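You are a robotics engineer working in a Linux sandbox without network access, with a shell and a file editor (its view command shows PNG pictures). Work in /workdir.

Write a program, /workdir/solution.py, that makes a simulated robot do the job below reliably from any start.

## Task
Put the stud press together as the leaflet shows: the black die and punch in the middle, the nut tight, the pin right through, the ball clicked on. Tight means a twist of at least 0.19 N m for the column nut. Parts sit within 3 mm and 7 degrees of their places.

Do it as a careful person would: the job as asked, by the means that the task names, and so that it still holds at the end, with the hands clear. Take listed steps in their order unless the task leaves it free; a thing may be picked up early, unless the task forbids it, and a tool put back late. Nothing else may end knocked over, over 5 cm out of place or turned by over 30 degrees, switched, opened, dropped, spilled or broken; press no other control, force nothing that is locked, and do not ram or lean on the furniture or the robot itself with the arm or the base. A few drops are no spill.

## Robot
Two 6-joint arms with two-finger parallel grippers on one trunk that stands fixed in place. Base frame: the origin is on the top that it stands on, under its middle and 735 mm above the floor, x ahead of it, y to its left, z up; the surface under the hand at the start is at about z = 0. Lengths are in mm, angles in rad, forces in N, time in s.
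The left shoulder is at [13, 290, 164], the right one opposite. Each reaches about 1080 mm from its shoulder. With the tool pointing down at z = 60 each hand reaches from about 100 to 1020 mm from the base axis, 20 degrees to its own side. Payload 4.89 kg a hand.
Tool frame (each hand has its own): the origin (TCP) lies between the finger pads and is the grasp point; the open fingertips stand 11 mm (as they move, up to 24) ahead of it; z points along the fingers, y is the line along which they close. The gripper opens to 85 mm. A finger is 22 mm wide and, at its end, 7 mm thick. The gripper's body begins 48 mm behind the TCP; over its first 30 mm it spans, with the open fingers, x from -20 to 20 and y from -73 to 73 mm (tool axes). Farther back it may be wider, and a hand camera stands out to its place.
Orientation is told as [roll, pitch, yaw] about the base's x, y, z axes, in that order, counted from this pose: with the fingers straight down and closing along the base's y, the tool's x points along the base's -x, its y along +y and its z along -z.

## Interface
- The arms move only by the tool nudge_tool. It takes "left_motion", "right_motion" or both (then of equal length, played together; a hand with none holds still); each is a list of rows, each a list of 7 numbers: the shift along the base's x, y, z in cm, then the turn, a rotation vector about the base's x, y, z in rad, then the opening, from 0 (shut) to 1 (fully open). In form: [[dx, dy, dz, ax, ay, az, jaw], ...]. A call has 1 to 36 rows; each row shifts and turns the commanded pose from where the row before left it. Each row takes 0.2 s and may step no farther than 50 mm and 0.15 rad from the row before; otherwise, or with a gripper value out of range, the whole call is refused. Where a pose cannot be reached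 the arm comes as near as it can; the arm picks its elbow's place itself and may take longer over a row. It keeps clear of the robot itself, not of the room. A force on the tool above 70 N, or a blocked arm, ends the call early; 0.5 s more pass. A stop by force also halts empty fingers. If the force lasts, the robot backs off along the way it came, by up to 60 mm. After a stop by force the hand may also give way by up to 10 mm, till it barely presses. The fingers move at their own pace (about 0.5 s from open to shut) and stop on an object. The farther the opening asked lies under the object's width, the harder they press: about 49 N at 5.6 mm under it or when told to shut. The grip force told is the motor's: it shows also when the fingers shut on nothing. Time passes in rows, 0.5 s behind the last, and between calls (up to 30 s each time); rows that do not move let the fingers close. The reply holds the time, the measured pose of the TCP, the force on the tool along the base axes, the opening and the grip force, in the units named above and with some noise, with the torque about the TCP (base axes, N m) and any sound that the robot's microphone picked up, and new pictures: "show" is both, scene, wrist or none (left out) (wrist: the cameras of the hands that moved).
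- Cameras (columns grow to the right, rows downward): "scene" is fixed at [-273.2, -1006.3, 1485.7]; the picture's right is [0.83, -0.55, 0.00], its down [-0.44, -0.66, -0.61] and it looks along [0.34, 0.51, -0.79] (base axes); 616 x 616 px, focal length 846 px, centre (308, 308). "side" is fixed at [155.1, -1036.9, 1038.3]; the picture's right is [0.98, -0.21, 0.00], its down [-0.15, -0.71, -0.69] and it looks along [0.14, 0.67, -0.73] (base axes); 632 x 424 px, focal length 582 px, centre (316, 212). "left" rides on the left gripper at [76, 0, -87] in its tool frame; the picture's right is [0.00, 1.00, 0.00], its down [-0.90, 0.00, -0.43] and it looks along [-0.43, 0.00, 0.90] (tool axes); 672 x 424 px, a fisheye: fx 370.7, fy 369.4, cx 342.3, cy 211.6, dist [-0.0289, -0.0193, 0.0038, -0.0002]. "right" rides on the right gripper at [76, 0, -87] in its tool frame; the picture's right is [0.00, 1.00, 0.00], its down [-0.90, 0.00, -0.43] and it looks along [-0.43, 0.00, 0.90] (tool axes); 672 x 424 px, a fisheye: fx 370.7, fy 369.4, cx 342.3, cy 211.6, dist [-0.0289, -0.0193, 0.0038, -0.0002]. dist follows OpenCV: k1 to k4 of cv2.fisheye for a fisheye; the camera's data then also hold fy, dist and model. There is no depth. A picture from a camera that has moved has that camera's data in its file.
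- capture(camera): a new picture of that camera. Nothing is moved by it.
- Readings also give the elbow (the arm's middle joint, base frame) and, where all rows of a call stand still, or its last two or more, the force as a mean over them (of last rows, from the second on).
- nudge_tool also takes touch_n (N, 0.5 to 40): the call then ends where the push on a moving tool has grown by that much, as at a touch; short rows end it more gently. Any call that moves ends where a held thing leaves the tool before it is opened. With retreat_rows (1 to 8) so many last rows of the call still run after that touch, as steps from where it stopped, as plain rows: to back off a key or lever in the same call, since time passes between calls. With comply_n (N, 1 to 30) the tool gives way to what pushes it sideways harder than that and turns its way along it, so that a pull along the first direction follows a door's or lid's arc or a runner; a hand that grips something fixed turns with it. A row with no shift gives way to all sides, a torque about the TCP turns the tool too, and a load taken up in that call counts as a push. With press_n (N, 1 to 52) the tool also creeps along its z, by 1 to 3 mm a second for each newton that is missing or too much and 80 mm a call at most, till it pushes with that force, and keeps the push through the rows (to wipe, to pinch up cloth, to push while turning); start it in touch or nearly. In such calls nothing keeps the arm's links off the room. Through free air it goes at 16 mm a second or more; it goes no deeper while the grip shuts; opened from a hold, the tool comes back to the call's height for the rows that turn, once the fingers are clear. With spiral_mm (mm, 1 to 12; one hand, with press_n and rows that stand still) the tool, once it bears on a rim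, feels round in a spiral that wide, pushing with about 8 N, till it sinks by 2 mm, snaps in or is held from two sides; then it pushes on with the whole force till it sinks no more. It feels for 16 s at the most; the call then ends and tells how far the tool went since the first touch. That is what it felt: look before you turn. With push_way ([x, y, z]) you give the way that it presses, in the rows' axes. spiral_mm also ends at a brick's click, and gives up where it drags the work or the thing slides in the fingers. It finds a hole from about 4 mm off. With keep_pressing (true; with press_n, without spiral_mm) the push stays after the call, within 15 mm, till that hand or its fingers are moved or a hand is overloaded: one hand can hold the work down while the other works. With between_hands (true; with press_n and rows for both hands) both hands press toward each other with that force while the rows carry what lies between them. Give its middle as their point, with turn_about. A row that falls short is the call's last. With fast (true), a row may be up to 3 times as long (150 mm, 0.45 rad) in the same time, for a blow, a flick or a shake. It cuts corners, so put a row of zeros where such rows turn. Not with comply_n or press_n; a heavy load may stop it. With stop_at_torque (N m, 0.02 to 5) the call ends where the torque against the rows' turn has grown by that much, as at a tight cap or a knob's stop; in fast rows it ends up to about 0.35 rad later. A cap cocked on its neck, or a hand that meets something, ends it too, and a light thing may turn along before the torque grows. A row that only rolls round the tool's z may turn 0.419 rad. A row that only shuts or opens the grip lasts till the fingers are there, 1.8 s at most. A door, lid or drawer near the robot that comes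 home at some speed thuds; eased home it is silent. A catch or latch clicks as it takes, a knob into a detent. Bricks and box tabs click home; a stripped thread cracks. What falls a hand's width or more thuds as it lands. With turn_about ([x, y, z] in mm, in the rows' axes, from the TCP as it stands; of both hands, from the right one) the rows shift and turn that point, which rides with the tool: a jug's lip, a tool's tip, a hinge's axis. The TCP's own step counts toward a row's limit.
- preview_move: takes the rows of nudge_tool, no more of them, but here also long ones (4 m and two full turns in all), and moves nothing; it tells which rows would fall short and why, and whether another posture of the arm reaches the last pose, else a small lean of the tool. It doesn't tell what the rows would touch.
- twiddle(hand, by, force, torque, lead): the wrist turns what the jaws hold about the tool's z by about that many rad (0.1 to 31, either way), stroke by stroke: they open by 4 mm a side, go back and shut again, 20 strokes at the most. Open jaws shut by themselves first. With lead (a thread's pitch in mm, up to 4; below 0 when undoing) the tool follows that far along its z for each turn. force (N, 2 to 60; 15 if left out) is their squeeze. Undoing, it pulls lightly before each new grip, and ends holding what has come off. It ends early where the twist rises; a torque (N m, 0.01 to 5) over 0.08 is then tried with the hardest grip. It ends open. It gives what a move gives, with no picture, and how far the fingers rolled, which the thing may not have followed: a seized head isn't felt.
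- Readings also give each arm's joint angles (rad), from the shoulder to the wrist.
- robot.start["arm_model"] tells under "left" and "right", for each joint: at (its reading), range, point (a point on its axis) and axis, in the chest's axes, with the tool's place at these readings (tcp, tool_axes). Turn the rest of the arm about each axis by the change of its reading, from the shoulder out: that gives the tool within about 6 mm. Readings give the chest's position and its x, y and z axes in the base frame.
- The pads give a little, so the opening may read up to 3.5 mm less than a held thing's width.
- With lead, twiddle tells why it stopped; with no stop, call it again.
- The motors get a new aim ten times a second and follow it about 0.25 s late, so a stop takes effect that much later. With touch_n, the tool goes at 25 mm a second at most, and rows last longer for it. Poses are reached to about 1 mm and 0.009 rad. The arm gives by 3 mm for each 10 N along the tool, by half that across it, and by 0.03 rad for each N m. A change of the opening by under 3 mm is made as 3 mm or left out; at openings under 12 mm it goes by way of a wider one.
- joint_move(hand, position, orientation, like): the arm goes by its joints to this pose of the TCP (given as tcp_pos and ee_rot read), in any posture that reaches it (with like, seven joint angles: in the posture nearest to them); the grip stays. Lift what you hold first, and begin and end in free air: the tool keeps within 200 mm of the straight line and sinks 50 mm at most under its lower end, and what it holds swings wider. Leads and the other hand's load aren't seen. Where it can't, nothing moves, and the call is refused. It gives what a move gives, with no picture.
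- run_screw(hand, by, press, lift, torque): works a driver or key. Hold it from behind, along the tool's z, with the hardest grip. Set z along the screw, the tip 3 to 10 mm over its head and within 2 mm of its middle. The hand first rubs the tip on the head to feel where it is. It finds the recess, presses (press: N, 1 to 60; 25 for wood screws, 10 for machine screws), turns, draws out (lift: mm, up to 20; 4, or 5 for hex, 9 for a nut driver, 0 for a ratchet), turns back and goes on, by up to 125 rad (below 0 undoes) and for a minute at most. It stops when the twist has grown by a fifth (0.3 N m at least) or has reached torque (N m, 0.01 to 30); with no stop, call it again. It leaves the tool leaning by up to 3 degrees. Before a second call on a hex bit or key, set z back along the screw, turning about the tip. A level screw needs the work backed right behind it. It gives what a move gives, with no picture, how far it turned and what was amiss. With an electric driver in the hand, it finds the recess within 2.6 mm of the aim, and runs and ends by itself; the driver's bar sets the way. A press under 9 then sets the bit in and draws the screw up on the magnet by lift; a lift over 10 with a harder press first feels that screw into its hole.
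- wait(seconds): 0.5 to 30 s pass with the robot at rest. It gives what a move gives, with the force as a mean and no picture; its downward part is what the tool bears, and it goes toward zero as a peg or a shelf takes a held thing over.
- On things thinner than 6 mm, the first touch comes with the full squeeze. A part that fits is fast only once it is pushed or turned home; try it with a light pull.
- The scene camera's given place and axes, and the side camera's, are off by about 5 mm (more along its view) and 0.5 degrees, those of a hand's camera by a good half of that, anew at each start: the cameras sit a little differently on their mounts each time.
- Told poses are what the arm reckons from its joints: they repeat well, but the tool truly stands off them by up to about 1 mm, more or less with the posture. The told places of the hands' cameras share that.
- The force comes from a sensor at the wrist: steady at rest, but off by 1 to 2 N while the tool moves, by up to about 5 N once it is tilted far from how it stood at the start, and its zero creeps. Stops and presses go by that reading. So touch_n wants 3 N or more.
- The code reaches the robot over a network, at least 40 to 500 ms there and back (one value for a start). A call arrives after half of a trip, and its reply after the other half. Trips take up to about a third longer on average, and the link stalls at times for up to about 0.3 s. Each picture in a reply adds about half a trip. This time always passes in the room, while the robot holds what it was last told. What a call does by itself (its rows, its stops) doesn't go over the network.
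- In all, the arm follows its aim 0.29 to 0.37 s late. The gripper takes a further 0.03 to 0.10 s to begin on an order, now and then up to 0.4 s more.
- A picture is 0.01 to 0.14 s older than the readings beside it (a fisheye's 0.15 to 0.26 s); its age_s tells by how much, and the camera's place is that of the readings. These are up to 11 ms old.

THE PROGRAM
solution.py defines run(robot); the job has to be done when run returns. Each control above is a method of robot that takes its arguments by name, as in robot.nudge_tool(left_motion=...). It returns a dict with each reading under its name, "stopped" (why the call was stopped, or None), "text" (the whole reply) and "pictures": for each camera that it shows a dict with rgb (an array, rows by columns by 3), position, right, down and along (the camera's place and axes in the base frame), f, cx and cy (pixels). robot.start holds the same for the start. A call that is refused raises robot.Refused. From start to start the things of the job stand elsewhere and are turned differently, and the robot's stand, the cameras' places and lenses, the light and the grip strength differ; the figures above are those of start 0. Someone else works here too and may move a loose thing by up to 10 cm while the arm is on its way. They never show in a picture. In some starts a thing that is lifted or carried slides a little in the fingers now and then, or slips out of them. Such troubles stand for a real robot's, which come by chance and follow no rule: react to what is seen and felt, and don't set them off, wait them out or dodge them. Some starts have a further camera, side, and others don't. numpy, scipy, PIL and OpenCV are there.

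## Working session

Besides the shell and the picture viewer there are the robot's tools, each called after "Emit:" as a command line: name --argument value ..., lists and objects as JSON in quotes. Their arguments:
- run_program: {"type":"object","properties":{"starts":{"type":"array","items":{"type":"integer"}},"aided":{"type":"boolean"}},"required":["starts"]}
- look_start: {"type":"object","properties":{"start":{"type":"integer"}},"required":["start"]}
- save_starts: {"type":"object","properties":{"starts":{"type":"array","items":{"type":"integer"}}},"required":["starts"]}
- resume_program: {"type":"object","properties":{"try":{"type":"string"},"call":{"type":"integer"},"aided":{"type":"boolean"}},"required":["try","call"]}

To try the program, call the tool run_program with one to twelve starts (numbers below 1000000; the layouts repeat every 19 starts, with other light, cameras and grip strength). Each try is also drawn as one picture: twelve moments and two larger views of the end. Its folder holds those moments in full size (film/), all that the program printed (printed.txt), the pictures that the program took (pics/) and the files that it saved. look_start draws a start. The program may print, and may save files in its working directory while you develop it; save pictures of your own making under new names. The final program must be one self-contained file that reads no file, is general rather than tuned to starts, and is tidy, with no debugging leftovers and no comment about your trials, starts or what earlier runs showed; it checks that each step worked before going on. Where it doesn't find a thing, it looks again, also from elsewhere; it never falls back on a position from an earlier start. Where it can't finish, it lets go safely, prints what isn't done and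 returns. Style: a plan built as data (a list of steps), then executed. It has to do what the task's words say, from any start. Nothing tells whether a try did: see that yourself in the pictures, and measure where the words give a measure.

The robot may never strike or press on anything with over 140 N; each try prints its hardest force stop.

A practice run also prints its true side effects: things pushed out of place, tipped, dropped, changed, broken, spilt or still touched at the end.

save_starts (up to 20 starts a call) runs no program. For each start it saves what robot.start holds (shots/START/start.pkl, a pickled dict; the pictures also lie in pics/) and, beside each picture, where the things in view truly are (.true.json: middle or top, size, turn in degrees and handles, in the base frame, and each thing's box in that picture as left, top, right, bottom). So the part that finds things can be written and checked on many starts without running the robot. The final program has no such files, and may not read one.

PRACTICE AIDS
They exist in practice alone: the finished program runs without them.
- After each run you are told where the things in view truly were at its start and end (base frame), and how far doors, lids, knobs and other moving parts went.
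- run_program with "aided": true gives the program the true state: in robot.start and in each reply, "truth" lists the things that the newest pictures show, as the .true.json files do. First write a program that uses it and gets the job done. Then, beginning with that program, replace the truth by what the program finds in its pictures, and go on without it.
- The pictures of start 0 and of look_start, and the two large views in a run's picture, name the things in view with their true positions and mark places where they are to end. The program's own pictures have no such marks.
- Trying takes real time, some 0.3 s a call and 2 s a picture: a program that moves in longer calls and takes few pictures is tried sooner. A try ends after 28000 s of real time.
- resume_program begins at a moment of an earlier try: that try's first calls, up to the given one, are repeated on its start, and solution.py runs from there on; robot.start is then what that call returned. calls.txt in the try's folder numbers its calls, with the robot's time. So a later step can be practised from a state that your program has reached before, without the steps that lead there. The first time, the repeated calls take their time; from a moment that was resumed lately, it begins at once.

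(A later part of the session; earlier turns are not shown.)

```bash
cd /workdir && cat src/a_geometry.py src/b_models.py src/c_arm.py
```

```text
"""Assembles the stud press.  Lengths are in mm, angles in rad, forces in N; poses are 4 x 4 matrices."""
import copy
import itertools
import math
from collections import Counter
from contextlib import suppress
from dataclasses import dataclass, replace
from functools import cached_property, lru_cache

import cv2
import numpy as np
from scipy import ndimage
from scipy.sparse.csgraph import dijkstra
from scipy.spatial.transform import Rotation

# ---------------------------------------------------------------- geometry

X, Y, Z = np.eye(3)
DOWN = np.diag([-1.0, 1.0, -1.0])
HANDS = ("left", "right")


def norm(v):
    v = np.asarray(v)
    return np.sqrt(np.einsum("...i,...i", v, v))


def unit(v):
    v = np.asarray(v, float)
    return v / np.maximum(norm(v), 1e-12)[..., None]


def cross(a, b):
    a, b = np.asarray(a), np.asarray(b)
    return a[..., [1, 2, 0]] * b[..., [2, 0, 1]] - a[..., [2, 0, 1]] * b[..., [1, 2, 0]]


def turn(rotvec):
    return cv2.Rodrigues(np.asarray(rotvec, float))[0]


def rotvec_of(rotation):
    return Rotation.from_matrix(rotation).as_rotvec()


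def angle_between(a, b):
    return math.acos(float(np.clip(unit(a) @ unit(b), -1, 1)))


def turn_onto(a, b):
    """The shortest turn that takes direction a to direction b."""
    axis = cross(a, b)
    if norm(axis) < 1e-9:
        axis = cross(a, X if abs(unit(a)[0]) < 0.9 else Y)
    return turn(unit(axis) * angle_between(a, b))


def pose(position=(0, 0, 0), rotation=np.eye(3)):
    matrix = np.eye(4)
    matrix[:3, :3], matrix[:3, 3] = rotation, position
    return matrix


def inverse(matrix):
    return pose(-matrix[:3, :3].T @ matrix[:3, 3], matrix[:3, :3].T)


def apply(matrix, points):
    return np.asarray(points, float) @ matrix[:3, :3].T + matrix[:3, 3]


def shifted(matrix, shift):
    return pose(matrix[:3, 3] + shift, matrix[:3, :3])


def backed(tool, distance):
    return shifted(tool, -distance * tool[:3, 2])


def turned(matrix, rotation, about):
    return pose(about + rotation @ (matrix[:3, 3] - about), rotation @ matrix[:3, :3])


def heading(direction):
    return math.atan2(direction[1], direction[0])


def circle(count):
    angles = (np.arange(count) + 0.5) * 2 * np.pi / count
    return np.stack([np.cos(angles), np.sin(angles), 0 * angles], axis=1)


def steps(half, spacing):
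    """Evenly spread values between -half and half."""
    count = max(1, round(2 * half / spacing))
    return ((np.arange(count) + 0.5) * 2 / count - 1) * half


def sphere(count):
    """Evenly spread directions."""
    height, angle = steps(1, 2 / count), np.arange(count) * np.pi * (3 - math.sqrt(5))
    return np.stack([np.cos(angle) * np.sqrt(1 - height ** 2), np.sin(angle) * np.sqrt(1 - height ** 2), height], 1)


BOX, ROD, BALL = 0, 2, 3  # how many of a solid's axes are round


@dataclass
class Solid:
    """A box, a rod (along its own z) or a ball; `half` holds its half sizes."""
    form: int
    frame: np.ndarray
    half: np.ndarray
    paint: str

    def surface(self, spacing):
        """Points and outward normals all over the solid."""
        half, patches = self.half, []
        if self.form == BALL:
            normals = sphere(round(4 * np.pi * half[0] ** 2 / spacing ** 2))
            patches.append((normals * half[0], normals))
        if self.form == ROD:
            ring = circle(max(6, round(2 * np.pi * half[0] / spacing)))
            patches += [(ring * half[0] + Z * height, ring) for height in steps(half[2], spacing)]
        for k, sign in itertools.product(range(self.form, 3), (-1, 1)):
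            lines = [[sign * half[k]] if j == k else steps(half[j], spacing) for j in range(3)]
            points = np.array(list(itertools.product(*lines)))
            points = points[norm(points[:, :self.form]) <= half[0]]
            patches.append((points, np.tile(sign * np.eye(3)[k], (len(points), 1))))
        points, normals = map(np.concatenate, zip(*patches))
        return apply(self.frame, points), normals @ self.frame[:3, :3].T

    def edges(self, spacing):
        """Points and tangents of the sharp edges, as a list of pairs."""
        rotation, half, edges = self.frame[:3, :3], self.half, []
        if self.form == ROD:
            edges = [rim(apply(self.frame, Z * end), rotation[:, 2], half[0], spacing) for end in (-half[2], half[2])]
        if self.form == BOX:
            for k, u, v in itertools.product(range(3), (-1, 1), (-1, 1)):
                points = np.roll([0, u, v], k) * half + steps(half[k], spacing)[:, None] * np.eye(3)[k]
                edges.append((apply(self.frame, points), np.tile(rotation[:, k], (len(points), 1))))
        return edges

    def contours(self, eye, spacing):
        """Like the edges, for the lines along which a round solid turns away from the eye."""
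        centre, axis, radius = self.frame[:3, 3], self.frame[:3, 2], self.half[0]
        sight = eye - centre - (axis * ((eye - centre) @ axis) if self.form == ROD else 0)
        if self.form == BOX or norm(sight) < 1.2 * radius:
            return []
        sine, sight = radius / norm(sight), unit(sight)
        centre, radius = centre + sight * radius * sine, radius * math.sqrt(1 - sine * sine)
        if self.form == BALL:
            return [rim(centre, sight, radius, spacing)]
        line, aside = centre + steps(self.half[2], spacing)[:, None] * axis, radius * cross(axis, sight)
        return [(line + sign * aside, np.tile(axis, (len(line), 1))) for sign in (-1, 1)]


def rim(centre, normal, radius, spacing):
    ring, rotation = circle(max(12, round(2 * np.pi * radius / spacing))), turn_onto(Z, normal)
    return centre + radius * ring @ rotation.T, cross(Z, ring) @ rotation.T


def box(x, y, z, paint=""):
    low, high = np.sort(np.array([x, y, z], float)).T
    return Solid(BOX, pose((low + high) / 2), (high - low) / 2, paint)


def beam(start, end, half_x, half_y, paint="", form=BOX):
    start, end = np.array(start, float), np.array(end, float)
    frame = pose((start + end) / 2, turn_onto(Z, end - start))
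    return Solid(form, frame, np.array([half_x, half_y, norm(end - start) / 2]), paint)


def rod(start, end, radius, paint=""):
    return beam(start, end, radius, radius, paint, ROD)


def post(z, radius, paint="", at=(0, 0)):
    return rod((*at, z[0]), (*at, z[1]), radius, paint)


def ball(centre, radius, paint=""):
    return Solid(BALL, pose(centre), np.full(3, float(radius)), paint)


@dataclass
class Bulk:
    """Many solids in arrays, for distances and rays."""
    centre: np.ndarray
    axes: np.ndarray
    half: np.ndarray
    flat: np.ndarray

    @staticmethod
    def of(solids):
        frames = np.array([solid.frame for solid in solids])
        return Bulk(frames[:, None, :3, 3], frames[:, :3, :3], np.array([[solid.half] for solid in solids]),
                    np.array([[np.arange(3) >= solid.form] for solid in solids]))

    def __add__(self, other):
        return Bulk(*(np.concatenate(pair) for pair in zip(vars(self).values(), vars(other).values())))

    def __getitem__(self, which):
        return Bulk(*(values[which] for values in vars(self).values()))

    def at(self, placing):
        return Bulk(apply(placing, self.centre), placing[:3, :3] @ self.axes, self.half, self.flat)

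    def near(self, point, reach):
        return self[self.distances(point[None])[:, 0] < reach]

    def distances(self, points):
        """Signed distances, a row for each solid."""
        local = np.abs((points - self.centre) @ self.axes)
        over = np.where(self.flat, local - self.half, -1e6)
        radial = norm(local * ~self.flat) - self.half[..., 0]
        over[..., 0] = np.where(self.flat[..., 0], over[..., 0], radial)
        deepest = np.maximum(np.maximum(over[..., 0], over[..., 1]), over[..., 2])
        return norm(np.maximum(over, 0)) + np.minimum(deepest, 0)

    def distance(self, points):
        return self.distances(points).min(0, initial=1e3)

    def hit(self, origins, directions, shrink=0.0):
        """How far each ray runs until it is inside a solid; infinite where it meets none."""
        start, way, half = (origins - self.centre) @ self.axes, directions @ self.axes, self.half - shrink
        rate = 1 / np.where(np.abs(way) < 1e-9, 1e-9, way)
        middle, span = -start * rate, np.where(self.flat, half * np.abs(rate), np.inf)
        start, way = start * ~self.flat, way * ~self.flat
        a, b = norm(way) ** 2 + 1e-12, np.einsum("...i,...i", start, way)
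        root = np.sqrt(np.maximum(b * b - a * (norm(start) ** 2 - half[..., 0] ** 2), 0))
        near, far = np.maximum((-b - root) / a, 0), (root - b) / a
        for k in range(3):
            near, far = np.maximum(near, middle[..., k] - span[..., k]), np.minimum(far, middle[..., k] + span[..., k])
        return np.where(near < far, near, np.inf).min(0, initial=np.inf)


class Shape:
    """A rigid body made of solids.  `holes` are (centre, normal, radius) of the holes in its faces.

    A `ribbed` one shows edges all over, so that it is told only by the silhouette of its paint.
    """

    def __init__(self, solids, holes=(), spacing=2.5, ribbed=False):
        self.solids, self.holes, self.spacing, self.ribbed = solids, holes, spacing, ribbed
        self.bulk = Bulk.of(solids)

    @cached_property
    def sharp(self):
        edges = [rim(np.array(centre, float), normal, radius, self.spacing) for centre, normal, radius in self.holes]
        edges += [edge for solid in self.solids for edge in solid.edges(self.spacing)]
        return tuple(map(np.concatenate, zip((np.zeros((0, 3)),) * 2, *edges)))

    @cached_property
    def faces(self):
        """Points and normals of the outer surface, and the number of the solid that each lies on."""
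        patches = [solid.surface(self.spacing) for solid in self.solids]
        points, normals = map(np.concatenate, zip(*patches))
        owners = np.repeat(range(len(patches)), [len(patch[0]) for patch in patches])
        outer = self.bulk.distance(points + 0.2 * normals) > 0
        return points[outer], normals[outer], owners[outer]

    def painted(self, paint):
        """The faces of the solids in this paint."""
        chosen = np.array([solid.paint == paint for solid in self.solids])[self.faces[2]]
        return [values[chosen] for values in self.faces]

    @cached_property
    def skin(self):
        return np.concatenate([self.faces[0], self.sharp[0]])

    @cached_property
    def centre(self):
        return (self.skin.min(0) + self.skin.max(0)) / 2

    @cached_property
    def radius(self):
        return norm(self.skin - self.centre).max()

    @cached_property
    def patches(self):
        """The skin in coarse cells: their centres, their radius and the cell of each point."""
        cells, groups = np.unique(np.round(self.skin / 24), axis=0, return_inverse=True)
        return cells * 24, 12 * math.sqrt(3), groups.ravel()

    def outline(self, eye):
        """Points and tangents of the edges and contours that the shape does not hide from the eye."""
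        edges = [self.sharp] + [edge for solid in self.solids for edge in solid.contours(eye, self.spacing)]
        points, tangents = map(np.concatenate, zip(*edges))
        free = np.isinf(self.bulk.hit(points, unit(eye - points), 0.25))
        if self.ribbed:
            free &= np.isinf(self.bulk.hit(points, unit(points - eye), 0.25))
        return points[free], tangents[free]


def gap(shape, placing, obstacles, enough=30.0):
    """The shape's distance from the obstacles, if it is less than `enough`."""
    near = obstacles.near(apply(placing, shape.centre), shape.radius + enough)
    centres, radii, groups = shape.patches
    distances = near.distances(apply(placing, centres)) - radii
    close = distances < enough
    if not close.any():
        return enough
    return min(enough, near[close.any(1)].distance(apply(placing, shape.skin[close.any(0)[groups]])).min())
# ---------------------------------------------------------------- the kit
# The bench frame stands on the table under the middle die seat: x towards the column, y to the left, z up.
# Each part's own frame is turned like the bench frame once the part is fitted.

BOARD_TOP = 11.0
STATIONS = (52.0, 0.0, -52.0)
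COLUMN_X, PIVOT_X, HANDLE_X = 112.7, 56.0, -24.5
HOLDER_ROWS = (-170, -235, -300)
SIDES = (-1, 1)

BASE_SHAPE = Shape(
    [box((-29.5, 138.8), (-98.9, 98.9), (BOARD_TOP, 28), "green"),
     box((COLUMN_X - 17.3, COLUMN_X + 17.3), (-17.3, 17.3), (28, 87), "green"),
     box((COLUMN_X - 9.6, COLUMN_X + 9.6), (-9.6, 9.6), (87, 153.5)),
     post((153.5, 175), 3.9, at=(COLUMN_X, 0))]
    + [post((28, 44.5), 13.9, at=(0, y)) for y in STATIONS]
    + [post((28, 45), 2.6, at=(33, 72 * side)) for side in SIDES],
    [((0, y, 44.5), Z, 4.6) for y in STATIONS], spacing=4)
BOARD = Shape([box((-140, 190), (-420, 420), (0, BOARD_TOP))], spacing=20)
HOLDERS = Bulk.of(
    [post((BOARD_TOP, top), radius, at=(x, y)) for y in HOLDER_ROWS
     for x, radius, top in ((-110, 11.8, 26), (-49.5, 4, 21), (10, 11.8, 41))]
    + [box((x - 2.7, x + 2.7), (-334, -304), (BOARD_TOP, 29)) for x in (97.4, 112.3)]
    + [box((100, 110), (-334, -304), (BOARD_TOP, 23)), box((98, 112), (-360, -351), (BOARD_TOP, 16.5))]
    + [box((-36, 4), (y - 2.8, y + 2.8), (BOARD_TOP, 19)) for y in (337, 352.5)]
    + [box((x - 3, x + 3), (228, 290), (BOARD_TOP, 19)) for x in (-110, -90)])
ROOM = Bulk.of([
    box((-420, 440), (-680, 630), (-50, 0)),  # table
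    box((432, 900), (-1500, 1500), (-50, 1500)),  # wall ahead
    box((-1500, 900), (622, 1000), (-50, 1500)),  # wall to the left
    box((370, 440), (-1500, -520), (120, 260)),  # window sill
    box((-115, 230), (-820, -553), (0, 90))])  # bin
LEAFLET_FACE = Shape([beam((223, 0, 3), (376, 0, 269), 0.5, 212)], spacing=12)
LEAFLET_PLAY = 110.0  # how far to either side it may stand
CAMERA_POLE = Bulk.of([post((0, 90), 52), box((-80, 85), (-35, 35), (75, 130)), rod((10, 0, 120), (-190, 0, 900), 30)])


def leaflet_bulk(play):
    """The leaflet and its prop, wider by `play` on each side."""
    return Bulk.of([beam((231, 0, -4), (387, 0, 266), 18, 217 + play), box((290, 440), (-217 - play, 217 + play), (0, 110))])


def die_shape(paint):
    return Shape([post((0, 14), 4.0, paint), post((14, 25.6), 10.6, paint)], spacing=2)


def punch_shape(paint):
    return Shape([post((0, 52), 4.1, paint), post((52, 63.6), 9.5, paint)], spacing=2)


FENCE_SHAPE = Shape([box((-7, 7), (-85.8, 85.8), (0, 33.5), "grey")],
                    [((0, 72 * side, z), Z, 3.1) for side in SIDES for z in (0, 33.5)], spacing=3)
HEAD_SHAPE = Shape(
    [box((-13.9, 13.9), (-69.8, 69.8), (0, 14.8), "grey"),
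     box((13.9, COLUMN_X - 17.9), (-17.7, 17.7), (0, 14.8), "grey"),
     box((44.1, 71.6), (-10.3, 10.3), (14.8, 51.2), "grey")]
    + [post((14.8, 18), 11.4, "grey", at=(0, y)) for y in STATIONS]
    + [box((44.1, 71.6), (10.3 * side, 18.3 * side), (14.8, 72.6), "grey") for side in SIDES]
    + [box((COLUMN_X - 17.9, COLUMN_X + 17.9), (10.7 * side, 17.9 * side), (0, 69.3), "grey") for side in SIDES]
< truncated lines 364-426 >
... = self.probes if points is None else points
        others = others.near(apply(placing, self.shape.centre), self.shape.radius + 15)
        distances = others.distances(apply(placing, points))
        distances[np.ix_(~others.flat[:, 0, 0], (norm(points[:, :2]) < 5) & self.round)] = 1e3
        return distances.min(0, initial=30)

    def overlaps(self, placing, others):
        points, normals, _ = self.shape.faces
        return self.gaps(placing, others, (points - 2.5 * normals)[::5]).min() < -1.5

    def misfit(self, placing, others):
        """How far the part, in this pose, would be from resting on the others without tipping."""
        gaps = self.gaps(placing, others)
        outside = (self.probes - self.probes.mean(0)) @ placing[:3, :3].T @ circle(12).T > -2
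        drop = np.where(outside, gaps[:, None], 30).min(0).max() - max(gaps.min(), 0)
        # Upside down, a round part looks much as it would with its stem sunk into the board or the table.
        sunk = -self.gaps(placing, others[others.centre[:, 0, 2] < BOARD_TOP]).min() * self.round
        return abs(gaps.min()) + 0.7 * max(0, drop - 3) + 5 * max(0, sunk - 2.5)


UP, OVER = (0, 0, 1), (0, 0, -1)
BASE = Kind("base", BASE_SHAPE, "green", [UP], [], [], False)
BRASS_DIE, BLACK_DIE = (
    Kind(f"{name} die", die_shape(paint), paint, [UP, *leaning(1.12, 1.57)], [OVER], girths(21.2, 20, 22.5) + girths(8, 5))
    for name, paint in (("brass", "yellow"), ("black", "black")))
BRASS_PUNCH, BLACK_PUNCH = (
    Kind(f"{name} punch", punch_shape(paint), paint, [UP, *leaning(1.47)], [OVER, *leaning(1.25, 1.7)],
         girths(19, 57, 60) + girths(8.2, 30))
    for name, paint in (("brass", "yellow"), ("black", "black")))
FENCE = Kind(
    "fence", FENCE_SHAPE, "grey", [UP, (0, 0.1, 1), (1, 0, 0), (1, 0.1, 0)], [(0, 0.3, 1), (1, 0.3, 0)],
    pinches(X, 14, (0, 0, 22), (0, 26, 22)) + pinches(Z, 33.5, (0, 32, 16.75)), False,
    (half_turn(X, (0, 0, 16.75)), half_turn(Y, (0, 0, 16.75)), half_turn(Z, (0, 0, 0))))
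HEAD = Kind(
    "head", HEAD_SHAPE, "grey", [UP],
    [OVER, (-1, 0, 0), (0.7, 0, -0.7), *map(tuple, Z + 0.13 * circle(6)),
     *((x, y * side, z) for side in SIDES for x, y, z in ((0, 0.77, -0.64), (-0.41, 0.91, 0)))],
    pinches(Y, 36.6, (58, 0, 56), (58, 0, 14)), False)
WASHER = Kind("washer", WASHER_SHAPE, "black", [UP, *leaning(0.4)], leaning(0.8, 1.57), girths(33.2, 3.2),
              twins=(half_turn(X, (0, 0, 3.2)),))
NUT = Kind("nut", NUT_SHAPE, "grey", [UP, *leaning(0.32, 0.62, 0.94)], [OVER, *leaning(1.57, 2.7)],
           girths(30, 9.7) + pinches(Z, 14.6, (5, 0, 7.3)))
SPRING = Kind("spring", SPRING_SHAPE, "blue", [UP, *leaning(1.57)], leaning(0.5, 1.05), girths(16, 15, 19),
              twins=(half_turn(X, (0, 0, 11.7)),))
LEVER = Kind(
    "lever", LEVER_SHAPE, "red", [UP, *map(tuple, Z + 0.25 * circle(6))],
    [(0.94, 0, 0.35), (-0.65, 0, -0.76), (-1, 0, 0),
     *((x, y * side, z) for side in SIDES for x, y, z in ((-0.5, 0.59, -0.63), (0.44, 0.76, -0.47), (-0.69, 0.73, 0)))],
    pinches(Y, 17.6, (25, 0, 10), (52, 0, 9)) + pinches(X, 14.4, (0, 32, 6), (0, -32, 6)), False)
PIN = Kind("pin", PIN_SHAPE, "yellow", leaning(1.57, 1.42), [OVER, *leaning(1.15, 1.9)], girths(20.2, 52) + girths(7.6, 22))
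KNOB = Kind("ball", KNOB_SHAPE, "black", [UP], [],
            [(Z * KNOB_FLAT, np.array(across), 30.8) for across in leaning(1.57, 1.37, 1.77, 1.17, 1.97, 1.0, 2.14)])


def fingertip(width):
    """How far the fingertips stand ahead of the TCP at this opening."""
    return math.sqrt(57.15 ** 2 - (width / 2 - 4.9) ** 2) - 32.3


@lru_cache(maxsize=None)
def gripper(width):
    """The hand in its tool frame, opened to this width: (the fingers' ends, the rest)."""
    tip, inner, ends = fingertip(width), width / 2, []
    rest = [box((-16, 16), (-34, 34), (-100, -48)), post((-200, -94), 38), box((-56, -30), (-18, 18), (-119, -79)),
            beam((36, 0, -122), (70, 0, -104), 6, 12), beam((88, 0, -112), (76, 0, -88), 14, 22)]
    for side in SIDES:
        ends += [box((-11, 11), (side * inner, side * (inner + 7.3)), (tip - 37, tip)),
                 box((-11, 11), (side * (inner + 7.3), side * (inner + 12.5)), (tip - 37, tip - 7))]
        knuckle = np.array([0, side * (51 + 0.09 * width), -63 - 0.29 * width])
        rest += [box((-14, 14), (side * (inner + 1), side * (inner + 15)), (tip - 46, tip - 31)),
                 box((-14.5, 14.5), (side * (inner + 7), side * (inner + 31)), (tip - 60, tip - 43)),
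                 beam((0, side * (inner + 24), tip - 52), knuckle, 17, 9),
                 beam(knuckle, (0, side * 28, -85), 17, 10),
                 beam((0, side * (inner + 7), tip - 44), (0, side * 13, -75), 19.5, 6)]
    return Shape(ends, spacing=4), Shape(rest, spacing=9)
# ---------------------------------------------------------------- the arms

OPEN = 85.0
GIVE = 0.3  # how far an arm yields for each newton
CAMERA_MOUNT = pose((76, 0, -87), turn(Y * -0.4435) @ turn(Z * np.pi / 2))


class Setback(Exception):
    """A move or a check did not go as planned; the step may be tried again."""


class Blocked(Setback):
    """No way was found for a move, so that it was not begun."""


class Missing(Exception):
    """A part cannot be found at all."""


class Undone(Exception):
    """The earlier steps that are given have to be done again."""


def tool_rotation(direction, yaw):
    """Fingers along `direction`, swung there from straight down after a turn by `yaw`."""
    return turn_onto(-Z, direction) @ turn(Z * yaw) @ DOWN


def sphere_chain(*links):
    """Rows of (x, y, z, radius) along links given as (start, end, radius, count)."""
    return np.concatenate([np.column_stack([start + np.arange(count)[:, None] / (count - 1) * (end - start),
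                                            np.full(count, radius)]) for start, end, radius, count in links])


def sphere_gap(some, others):
    return (norm(some[:, None, :3] - others[:, :3]) - some[:, None, 3] - others[:, 3]).min()


HAND_SPHERES = np.array([[0, 0, 0, 26], [0, 35, -35, 30], [0, -35, -35, 30], [0, 40, -72, 28], [0, -40, -72, 28],
                         [0, 0, -105, 44], [0, 0, -150, 42], [82, 0, -100, 25], [-40, 0, -100, 24]], float)


@dataclass
class Posture:
    """Where an arm's links are, as spheres, and how its wrist is rolled."""
    turret: float
    roll: float
    trunk: np.ndarray
    forearm: np.ndarray
    wrist: np.ndarray
    hand: np.ndarray

    @cached_property
    def links(self):
        return np.concatenate([self.trunk, self.forearm, self.wrist])

    @cached_property
    def spheres(self):
        return np.concatenate([self.links, self.hand])


class Arm:
    def __init__(self, robot, name):
        self.robot, self.name, self.reply = robot, name, robot.start
        self.side = 1 if name == "left" else -1
        model = robot.start["arm_model"][name]
        point, across = np.array(model["point"]), np.array(model["axis"][1])
        self.ranges = np.array(model["range"])[[0, 1, 3, 4, 5, 6]]
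        self.root = point[0] + robot.start["chest position"]
        self.column = sphere_chain((self.root - Z * 140, self.root, 68, 4))
        self.offset = (point[5] - point[0]) @ across
        self.upper, self.fore = (norm(cross(point[j] - point[i], across)) for i, j in ((1, 3), (3, 4)))
        self.reach = (np.array(model["tcp"]) - point[5]) @ np.array(model["tool_axes"][2])
        self.crank = (point[6] - point[5]) @ np.array(model["axis"][5]) * self.side
        self.aim, self.opening = self.tool, min(OPEN, self.width)
        self.mount = np.eye(4)  # where the camera truly sits, from its told place
        self.tint = None  # the colour of the board in this camera
        self.load = None  # the part in the fingers
        self.heard = []  # the sounds since a part was last brought to its seat

    @property
    def tool(self):
        rotation = Rotation.from_euler("xyz", self.reply[self.name + "_ee_rot"]).as_matrix() @ DOWN
        return pose(self.reply[self.name + "_tcp_pos"], rotation)

    @property
    def width(self):
        return self.reply[self.name + "_width"]

    @property
    def force(self):
        return np.array(self.reply[self.name + "_wrist_force"])

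    def posture(self, tool, spare=-np.inf):
        """The elbow-up posture for this pose; None if it comes within `spare` of a joint's stop or of a dead point."""
        along = tool[:3, 2]
        wrist = tool[:3, 3] - self.reach * along
        radius = max(norm((wrist - self.root)[:2]), abs(self.offset))
        turret = heading(wrist - self.root) - math.asin(self.offset / radius)
        ahead = np.array([math.cos(turret), math.sin(turret), 0])
        across = cross(Z, ahead)
        crank = unit(cross(along, across))
        knee = wrist - self.crank * crank - self.root
        out, up = knee @ ahead, knee[2]
        cosine = np.clip((out ** 2 + up ** 2 - self.upper ** 2 - self.fore ** 2) / (2 * self.upper * self.fore), -1, 1)
        bend = math.acos(cosine)
        lift = math.atan2(out, up) - math.atan2(self.fore * math.sin(bend), self.upper + self.fore * cosine)
        roll = math.atan2(-tool[:3, 1] @ crank, -tool[:3, 0] @ crank)
        joints = np.array([turret, lift, bend, lift + bend + math.atan2(crank[2], crank @ ahead), np.pi / 2, roll])
        dead = (radius - abs(self.offset) - 20) / 100, bend - 0.27, 3.0 - bend, norm(cross(along, across)) - 0.34
        if min(*(joints - self.ranges[:, 0]), *(self.ranges[:, 1] - joints), *dead) < spare:
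            return None
        aside = across * np.sign(self.offset)
        elbow = self.root + self.upper * (ahead * math.sin(lift) + Z * math.cos(lift))
        knee = self.root + ahead * out + Z * up
        return Posture(
            turret, roll,
            sphere_chain((self.root - Z * 140, self.root, 68, 4), (self.root, self.root + aside * 145, 62, 4),
                         (self.root + aside * 138, elbow + aside * 138, 56, 9)),
            sphere_chain((elbow + aside * 140, elbow, 60, 3), (elbow, knee + aside * 7, 44, 9)),
            sphere_chain((knee, knee + aside * 134, 44, 4), (wrist - crank * 110, wrist, 44, 3),
                         (wrist - along * 15, wrist + along * 50, 44, 3)),
            np.column_stack([apply(tool, HAND_SPHERES[:, :3]), HAND_SPHERES[:, 3]]))

    def yaw_of(self, tool):
        """The tool's yaw, counted so that the wrist does not wind past its stop."""
        yaw = heading(-(turn_onto(tool[:3, 2], -Z) @ tool[:3, 0]))
        posture = self.posture(tool)
        return yaw + 2 * np.pi * round((posture.turret + posture.roll - yaw) / (2 * np.pi))

    def leg(self, start, goal, step):
        """Poses along the straight way from start to goal, a row apart."""
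        shift, swing = goal[:3, 3] - start[:3, 3], angle_between(start[:3, 2], goal[:3, 2])
        first, last = self.yaw_of(start), self.yaw_of(goal)
        count = max(1, math.ceil(max(norm(shift) / step, math.hypot(1.2 * swing, last - first) / 0.135)))
        return [pose(start[:3, 3] + share * shift,
                     tool_rotation(unit(start[:3, 2] + share * (goal[:3, 2] - start[:3, 2])), first + share * (last - first)))
                for share in np.arange(1, count + 1) / count]

    def rows(self, poses):
        rows, last = [], self.aim
        for goal in poses:
            shift, twist = (goal[:3, 3] - last[:3, 3]) / 10, rotvec_of(goal[:3, :3] @ last[:3, :3].T)
            count = max(1, math.ceil(norm(twist) / 0.148))
            rows += [[*map(float, shift / count), *map(float, twist / count), float(self.opening / OPEN)]] * count
            last = goal
        return rows

    def move(self, *goals, opening=None, step=45, rest=0, show=False, **options):
        """Go through the goals in straight legs, then stand for `rest` rows.  Returns why it stopped, if it did."""
        self.opening = self.opening if opening is None else float(np.clip(opening, 0, OPEN))
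        poses = []
        for start, goal in zip((self.aim,) + goals, goals):
            if not np.allclose(start, goal, atol=1e-4):
                poses += poses[-1:] + self.leg(start, goal, step)
        goal = poses[-1] if poses else self.aim
        rows = self.rows(poses + [goal] * max(rest, 3 * show, not poses))
        for first in range(0, len(rows), 36):
            shown = {"show": "wrist"} if show and first + 36 >= len(rows) else {}
            self.reply = self.robot.nudge_tool(**{self.name + "_motion": rows[first:first + 36]}, **shown, **options)
            self.heard.append(self.reply.get("heard") or "")
            if self.reply["stopped"] or "out of reach" in self.reply["text"]:
                break
        stopped, miss = self.reply["stopped"], self.tool[:3, 3] - goal[:3, 3]
        astray = norm(miss) > 6 or angle_between(self.tool[:3, 0], goal[:3, 0]) > 0.08
        self.aim = self.tool if stopped or astray else shifted(goal, 0.4 * miss)
        if "press_n" in options:
            self.aim = self.tool if stopped else shifted(self.tool, -GIVE * self.force)
        if self.load and self.width < 0.7 * self.load.grip.width - 1:
            self.load.lost = True
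            raise Setback(f"the {self.unload().kind.name} has left the fingers")
        if not options and (stopped or astray):
            raise Setback(f"the {self.name} arm did not get where it was sent ({stopped or 'out of reach'})")
        return stopped

    def unload(self):
        """Count the held part as standing where it now is."""
        part, self.load = self.load, None
        part.pose, part.grip = self.tool @ part.grip.hold, None
        return part

    def trim(self, goal, way):
        """Bring the TCP as close to the line through the goal along `way` as the joints allow."""
        for _ in range(3):
            self.move(goal, step=10, rest=1)
            if norm(cross(self.tool[:3, 3] - goal[:3, 3], way)) < 0.35:
                break

    def screw(self, torque, pitch):
        """Turn what lies between the fingers down its thread for a while; True once it is that tight."""
        self.reply = self.robot.twiddle(hand=self.name, by=31, torque=torque, lead=pitch)
        self.aim, self.opening = self.tool, self.width
        return "rose to the torque" in (self.reply["stopped"] or "")

    def unwind(self, back):
        """Draw the hand back, and roll it away from the wrist's stop."""
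        roll = -0.4 * np.sign(self.reply[self.name + "_joint angles"][-1])
        goal = self.aim @ pose(-Z * back, turn(Z * roll))
        self.reply = self.robot.nudge_tool(**{self.name + "_motion": self.rows([goal])})
        self.aim = goal

    def picture(self):
        """A picture from the hand at rest: the one that came with the last move, or a new one."""
        picture = self.reply["pictures"].get(self.name)
        if picture is None or self.reply is self.robot.start:
            picture = self.robot.capture(camera=self.name)["pictures"][self.name]
        return picture
```

```bash
cd /workdir && sed -n 58,128p src/b_models.py; cat src/f_cell.py
```

```text
    + [box((44.1, 71.6), (10.3 * side, 18.3 * side), (14.8, 72.6), "grey") for side in SIDES]
    + [box((COLUMN_X - 17.9, COLUMN_X + 17.9), (10.7 * side, 17.9 * side), (0, 69.3), "grey") for side in SIDES]
    + [box((COLUMN_X + 10.7 * side, COLUMN_X + 17.9 * side), (-10.7, 10.7), (0, 69.3), "grey") for side in SIDES],
    [((0, y, 18), Z, 9.2) for y in STATIONS] + [((PIVOT_X, 18.3 * side, 60.8), Y, 4.4) for side in SIDES], spacing=3)
WASHER_SHAPE = Shape([post((0, 6.4), 16.6, "black")], [((0, 0, z), Z, 4.2) for z in (0, 6.4)], spacing=2)
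NUT_SHAPE = Shape([post((0, 4.8), 8.3, "grey"), post((4.8, 14.6), 15.2, "grey")],
                  [((0, 0, z), Z, 4.1) for z in (0, 14.6)], spacing=2)
SPRING_SHAPE = Shape([post((0, 23.4), 8.0, "blue")], spacing=2, ribbed=True)
LEVER_SHAPE = Shape(
    [box((-7.2, 7.2), (-65.1, 65.1), (0, 12.3), "red"), box((7.2, 66.7), (-8.8, 8.8), (0, 17.7), "red"),
     rod((10, 0, 16), (HANDLE_X, 0, 59.5), 5, "red"), post((59.5, 79), 5, "red", at=(HANDLE_X, 0)),
     post((79, 92.3), 4.1, at=(HANDLE_X, 0))],
    [((PIVOT_X, 8.8 * side, 9.2), Y, 4.0) for side in SIDES], spacing=3)
PIN_SHAPE = Shape([post((0, 42), 3.8), post((42, 59.5), 10.1, "yellow")], spacing=2)
KNOB_RADIUS, KNOB_FLAT = 15.5, 13.3  # from the ball's centre to its skin, and to the flat round its hole
KNOB_SHAPE = Shape([ball((0, 0, KNOB_FLAT), KNOB_RADIUS, "black")], spacing=2)


def leaning(*angles):
    """Directions that lean from z by these angles."""
    return [(math.sin(angle), 0, math.cos(angle)) for angle in angles]


def half_turn(axis, about):
    return turned(np.eye(4), turn(np.pi * axis), np.array(about, float))


def pinches(across, width, *centres):
    """Places where the fingers can take a part, as (middle, closing direction, width)."""
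    return [(np.array(centre, float), across, width) for centre in centres]


def girths(width, *heights):
    return pinches(X, width, *(Z * height for height in heights))


@dataclass(eq=False)
class Kind:
    """A sort of part.  `rests` and `falls` are its directions that may point up: as laid out, and after a fall."""
    name: str
    shape: Shape
    paint: str
    rests: list
    falls: list
    pinches: list  # the best first
    round: bool = True  # it is the same however it is turned about its z
    twins: tuple = ()  # other turns that leave it the same

    @cached_property
    def symmetries(self):
        spins = np.arange(0, 2 * np.pi, np.pi / 12) if self.round else [0]
        return np.array([twin @ pose(rotation=turn(Z * spin)) for twin in (np.eye(4), *self.twins) for spin in spins])

    def apart(self, one, other):
        """How far points of the part lie from each other in these two poses."""
        ends = self.shape.centre + self.shape.radius * (np.array([Z, -Z]) if self.round else np.array([X, -X, Y, -Y, Z]))
        return min(norm(apply(one, ends) - apply(other @ twin, ends)).max() for twin in (np.eye(4), *self.twins))

    @cached_property
    def probes(self):
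        return self.shape.skin[::1 + len(self.shape.skin) // 700]

    def gaps(self, placing, others, points=None):
        """How far points of the part's skin are from the others; a thin stem may stand in anything round."""
        points = self.probes if points is None else points
        others = others.near(apply(placing, self.shape.centre), self.shape.radius + 15)
        distances = others.distances(apply(placing, points))
        distances[np.ix_(~others.flat[:, 0, 0], (norm(points[:, :2]) < 5) & self.round)] = 1e3
        return distances.min(0, initial=30)

    def overlaps(self, placing, others):
# ---------------------------------------------------------------- moving about

UNKNOWN = Bulk.of([box((150, 900), (-900, 900), (-50, 200))])  # what is kept clear of until the bench is found
LOOSE_PARTS = Bulk.of([box((-200, 380), (-540, 600), (0, 100))])  # and until the parts are found
MEETING_PLACES = np.array(list(itertools.product((340, 440), (0, -170, 170), (170, 250, 340))), float)


@dataclass(eq=False)
class Part:
    kind: Kind
    pose: np.ndarray  # where it was last known to be
    grip: "Grip" = None  # while it is in the fingers
    lost: bool = False
    fitted: object = None  # the step that has put it in its place; True for the base
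    setbacks: int = 0
    shunned: tuple = ()  # (arm, tool, setbacks so far) for each failure to get to the part or to its seat

    @property
    def middle(self):
        return apply(self.pose, self.kind.shape.centre)

    @property
    def bulk(self):
        return self.kind.shape.bulk.at(self.pose)


def ball_bulk(spheres):
    count = len(spheres)
    return Bulk(spheres[:, None, :3], np.tile(np.eye(3), (count, 1, 1)), np.tile(spheres[:, None, 3:], 3),
                np.zeros((count, 1, 3), bool))


def hand_bulk(opening):
    ends, rest = gripper(round(min(opening, OPEN)))
    return ends.bulk + rest.bulk


def hand_gap(opening, tool, obstacles, enough=30.0):
    return min(gap(shape, tool, obstacles, enough) for shape in gripper(round(opening)))


def looking(eye, target, yaw):
    """The tool's pose in which its camera stands at `eye` and has `target` a little clear of the fingers."""
    rotation = tool_rotation(unit(target - eye), yaw) @ turn(Y * 0.32)
    return pose(eye - rotation @ CAMERA_MOUNT[:3, 3], rotation)


def waypoints(arm, start, goal):
    """Poses that a way between these two may lead through: over each of them, nearer to the shoulder and farther out."""
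    halfway = arm.leg(start, goal, 60)
    for tool in (start, goal, halfway[len(halfway) // 2]):
        outward = unit((tool[:3, 3] - arm.root) * [1, 1, 0])
        for lift, out in itertools.product((0, 50, 100, 160, 230, 310), (0, 80, 200, -90)):
            if (lift or out) and tool[2, 3] + lift < 480:
                yield shifted(tool, lift * Z + out * outward)


class Cell:
    """The two arms, and what is known of the things around them."""

    def __init__(self, robot):
        self.robot, self.arms = robot, [Arm(robot, name) for name in HANDS]
        self.bench, self.parts, self.surveyed = None, [], False
        self.leaflet = leaflet_bulk(LEAFLET_PLAY)  # in the bench frame

    def other(self, arm):
        return self.arms[arm is self.arms[0]]

    def has_heard(self, sound):
        return any(sound in heard for arm in self.arms for heard in arm.heard)

    def arms_for(self, point):
        """The arms, the one that is better placed for this point first."""
        return sorted(self.arms, key=lambda arm: abs(norm((point - arm.root)[:2]) - 300))

    def things(self, *but):
        """All that is known to stand about, other than the robot and the parts named."""
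        if self.bench is None:
            return CAMERA_POLE
        standing = [part.bulk for part in self.parts if not (part.grip or part.lost or part in but)]
        return sum(standing, (BOARD.bulk + HOLDERS + ROOM + self.leaflet).at(self.bench) + CAMERA_POLE)

    def obstacles(self):
        if self.surveyed:
            return self.things()
        return self.things() + (UNKNOWN if self.bench is None else LOOSE_PARTS.at(self.bench))

    @staticmethod
    def body(arm):
        """The arm as it stands, with its hand."""
        return ball_bulk(arm.posture(arm.tool).links) + hand_bulk(arm.width).at(arm.tool)

    def stance(self, arm, tool, obstacles, spare=0.08):
        """The arm's posture at this pose if its links are clear of the obstacles and of each other."""
        posture = arm.posture(tool, spare)
        if posture is None:
            return None
        pairs = ((posture.hand, posture.trunk, 36), (posture.wrist, posture.trunk, 29), (posture.hand, posture.forearm[:-2], 5),
                 (posture.spheres, self.other(arm).column, 36))
        if any(sphere_gap(some, others) < least + 100 * spare for some, others, least in pairs):
            return None
        links = posture.links[9:]  # from above the shoulder on
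        return posture if (obstacles.distance(links[:, :3]) - links[:, 3]).min() > 9 + 100 * spare else None

    @staticmethod
    def clearance(arm, tool, obstacles):
        """How near the hand and its load come to the obstacles."""
        if arm.load:
            return min(hand_gap(arm.load.grip.width, tool, obstacles), gap(arm.load.kind.shape, tool @ arm.load.grip.hold, obstacles))
        return hand_gap(arm.opening, tool, obstacles)

    def route(self, arm, goal, obstacles):
        """A short clear way to the goal, as (waypoints, postures on the way); None if there is none."""
        ends = arm.aim, goal
        tightest = [self.clearance(arm, end, obstacles) - 1.5 for end in ends]
        first_spare = next((spare for spare in (0.03, -0.02, -0.1, -0.2, -0.4) if self.stance(arm, arm.aim, obstacles, spare + 0.02)), -0.8)
        low_down = LOOSE_PARTS.at(np.eye(4) if self.bench is None else self.bench)

        def posture_at(tool):
            away = [norm((tool - end)[:2, 3]) + 60 * norm((tool - end)[:3, :3].ravel()) for end in ends]
            margin = min(18, *(room + 0.25 * distance for room, distance in zip(tightest, away)))
            posture = self.stance(arm, tool, obstacles, min(0.03, first_spare + 0.0003 * away[0]))
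            if posture and self.clearance(arm, tool, obstacles) >= margin:
                return posture if min(away) < 80 or self.clearance(arm, tool, low_down) > 0 else None
            return None

        @lru_cache(maxsize=None)
        def postures_on(first, last):
            tools = arm.leg(nodes[first], nodes[last], 20)[::-1]
            postures = list(itertools.takewhile(bool, (posture_at(tools[k]) for k in sorted(range(len(tools)), key=lambda k: k % 4))))
            if not postures:
                lengths[:, last] = np.inf
            if len(postures) < len(tools):
                lengths[first, last] = np.inf
            return postures

        nodes = [*ends, *waypoints(arm, *ends)]
        marks = np.array([[*node[:3, 3], *(250 * node[:3, 2]), 250 * arm.yaw_of(node)] for node in nodes])
        lengths = norm(marks[:, None] - marks) + 40
        for _ in range(400):
            previous, path = dijkstra(lengths, indices=0, return_predecessors=True)[1], [1]
            while path[0] > 0:
                path.insert(0, previous[path[0]])
            if path[0] < 0:
                break
            legs = list(zip(path, path[1:]))
            if all(postures_on(*leg) and lengths[leg] < np.inf for leg in legs):
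                return [nodes[k] for k in path[1:]], [posture for leg in legs for posture in postures_on(*leg)]
        return None

    def park(self, arm, spheres):
        """Move this arm to a resting place that is clear of the spheres."""
        obstacles = self.obstacles() + self.body(self.other(arm))
        for swing, reach in ((0.3, 400), (0.15, 400), (0, 380), (0.6, 380), (1.0, 380), (1.6, 380), (2.2, 380)):
            if self.bench is None and swing > 0:
                continue
            rotation = turn(Z * swing * arm.side)
            place = pose(arm.root + rotation @ [reach, arm.offset, 190], rotation @ DOWN)
            posture = self.stance(arm, place, obstacles)
            if posture and sphere_gap(posture.spheres, spheres) > 45 and (found := self.route(arm, place, obstacles)):
                arm.move(*found[0])
                return
        raise Blocked(f"the {arm.name} arm is in the way")

    def travel(self, arm, goal, then=(), show=False):
        """Go to the goal by a clear way; the other arm also makes room for the poses that are to follow."""
        found, other = self.route(arm, goal, self.obstacles()), self.other(arm)
        if found is None:
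            raise Blocked(f"no clear way for the {arm.name} arm")
        spheres = np.concatenate([posture.spheres for posture in found[1] + [arm.posture(tool) for tool in then]])
        if sphere_gap(other.posture(other.aim).spheres, spheres) < 45:
            self.park(other, spheres)
        arm.move(*found[0], show=show)

    def meetings(self, arm, offsets):
        """Yields poses for this arm, each with the one of the `offsets` from it that the other hand can then take."""
        other, things, offsets = self.other(arm), self.things(), np.array(offsets[::1 + 2 * (len(offsets) // 30)])
        rotations = np.array([tool_rotation(way, yaw) for way in sphere(110) if way[2] < 0.2 for yaw in steps(np.pi, np.pi / 6)])
        ways = rotations[:, None, :, 2], np.einsum("aij,bj->abi", rotations, offsets[:, :3, 2])
        costs = sum(np.arccos(-way[..., 2].clip(-1, 1)) ** 2 + 0.8 * hand.side * way[..., 1] + 9 * (way[..., 2] > 0.2)
                    for hand, way in zip((arm, other), ways))
        totals = costs.min(1)[:, None] + MEETING_PLACES[:, 2] / 300 + abs(MEETING_PLACES[:, 1]) / 1000

        def leaves_room(posture, approach):
            partner = self.stance(other, approach, things)
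            return partner and min(sphere_gap(partner.links, posture.spheres), sphere_gap(partner.hand, posture.links),
                                   self.clearance(other, approach, things)) > 25

        for rotation, place in zip(*np.unravel_index(np.argsort(totals, axis=None)[:4000], totals.shape)):
            tool = pose(MEETING_PLACES[place], rotations[rotation])
            posture = self.stance(arm, tool, things)
            if posture and all(self.stance(arm, place, things) and self.clearance(arm, place, things) > 25
                               for place in (tool, backed(tool, 50), backed(tool, 100))):
                for offset in offsets[np.argsort(costs[rotation])]:
                    sight = (tool @ offset @ CAMERA_MOUNT - tool)[:3, 3]
                    hidden = things.hit(apply(tool, [Z * 15]), unit([sight]), -20)[0] < norm(sight)
                    if not hidden and leaves_room(posture, tool @ offset) and leaves_room(posture, backed(tool @ offset, 110)):
                        yield tool, offset
                        break

    def meet(self, arm, offsets, standoff=0.0):
        """Bring the other hand to one of the `offsets` from this one, less the standoff, and take a picture."""
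        other = self.other(arm)
        for tool, offset in itertools.islice(self.meetings(arm, offsets), 0, 50, 4):
            if self.route(arm, tool, self.things()):
                self.travel(arm, tool)
                obstacles = self.things() + self.body(arm) + arm.load.kind.shape.bulk.at(tool @ arm.load.grip.hold)
                if found := self.route(other, backed(tool @ offset, 110), obstacles):
                    other.move(*found[0], backed(tool @ offset, standoff), show=True)
                    return offset
        raise Setback("the hands find no place to meet")

    def view(self, arm):
        screen = self.body(self.other(arm)) + ball_bulk(arm.posture(arm.tool).trunk) + hand_bulk(arm.width).at(arm.tool)
        if self.bench is not None:
            screen += (ROOM[1:] + self.leaflet if self.surveyed else ROOM[1:]).at(self.bench)
        return View(arm.picture(), arm, screen + CAMERA_POLE)

    def past_loads(self, view):
        """The view, for looking at other things than those in the fingers."""
        view.screen = sum((arm.load.kind.shape.bulk.at(arm.tool @ arm.load.grip.hold) for arm in self.arms if arm.load), view.screen)
        return view

    def look(self, arm, target, spots):
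        """A view of the target from the first of the spots, given as (eye, yaw), that the hand can get to."""
        obstacles = self.obstacles()
        tools = (looking(eye, target, yaw) for eye, yaw in spots)
        clear = (tool for tool in tools if self.stance(arm, tool, obstacles) and self.clearance(arm, tool, obstacles) > 25)
        for tool in itertools.islice(clear, 5):
            try:
                self.travel(arm, tool, show=True)
                return self.past_loads(self.view(arm))
            except Setback:
                continue
        return None

    def look_closely(self, target, size, earlier, things, pitch=0.7):
        """A slanting view of the target from near by, from another side than the earlier views."""
        for arm in self.arms_for(target):
            spots, outward = [], heading(target - arm.root)
            for distance, slant, swing in itertools.product((165, 200, 250, 320), (pitch, 0.6 * pitch), steps(2.7, 0.3)):
                sight = turn(Z * (outward + swing)) @ [math.sin(slant), 0, -math.cos(slant)]
                eye = target - (distance + size) * sight
                alike = sum(max(0, 0.85 - angle_between(sight, target - view.eye)) for view in earlier)
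                hidden = things.hit(target[None] - 12 * sight, -sight[None], -4)[0] < distance
                cost = distance / 100 + 2 * (pitch - slant) + 0.25 * abs(swing) + 4 * alike + 2 * hidden
                spots.append((cost + 0.15 * abs(outward + swing - arm.yaw_of(arm.aim)), eye, outward + swing))
            if view := self.look(arm, target, [spot[1:] for spot in sorted(spots, key=lambda spot: spot[0])]):
                return view
        raise Setback("no hand can get a close look")
```

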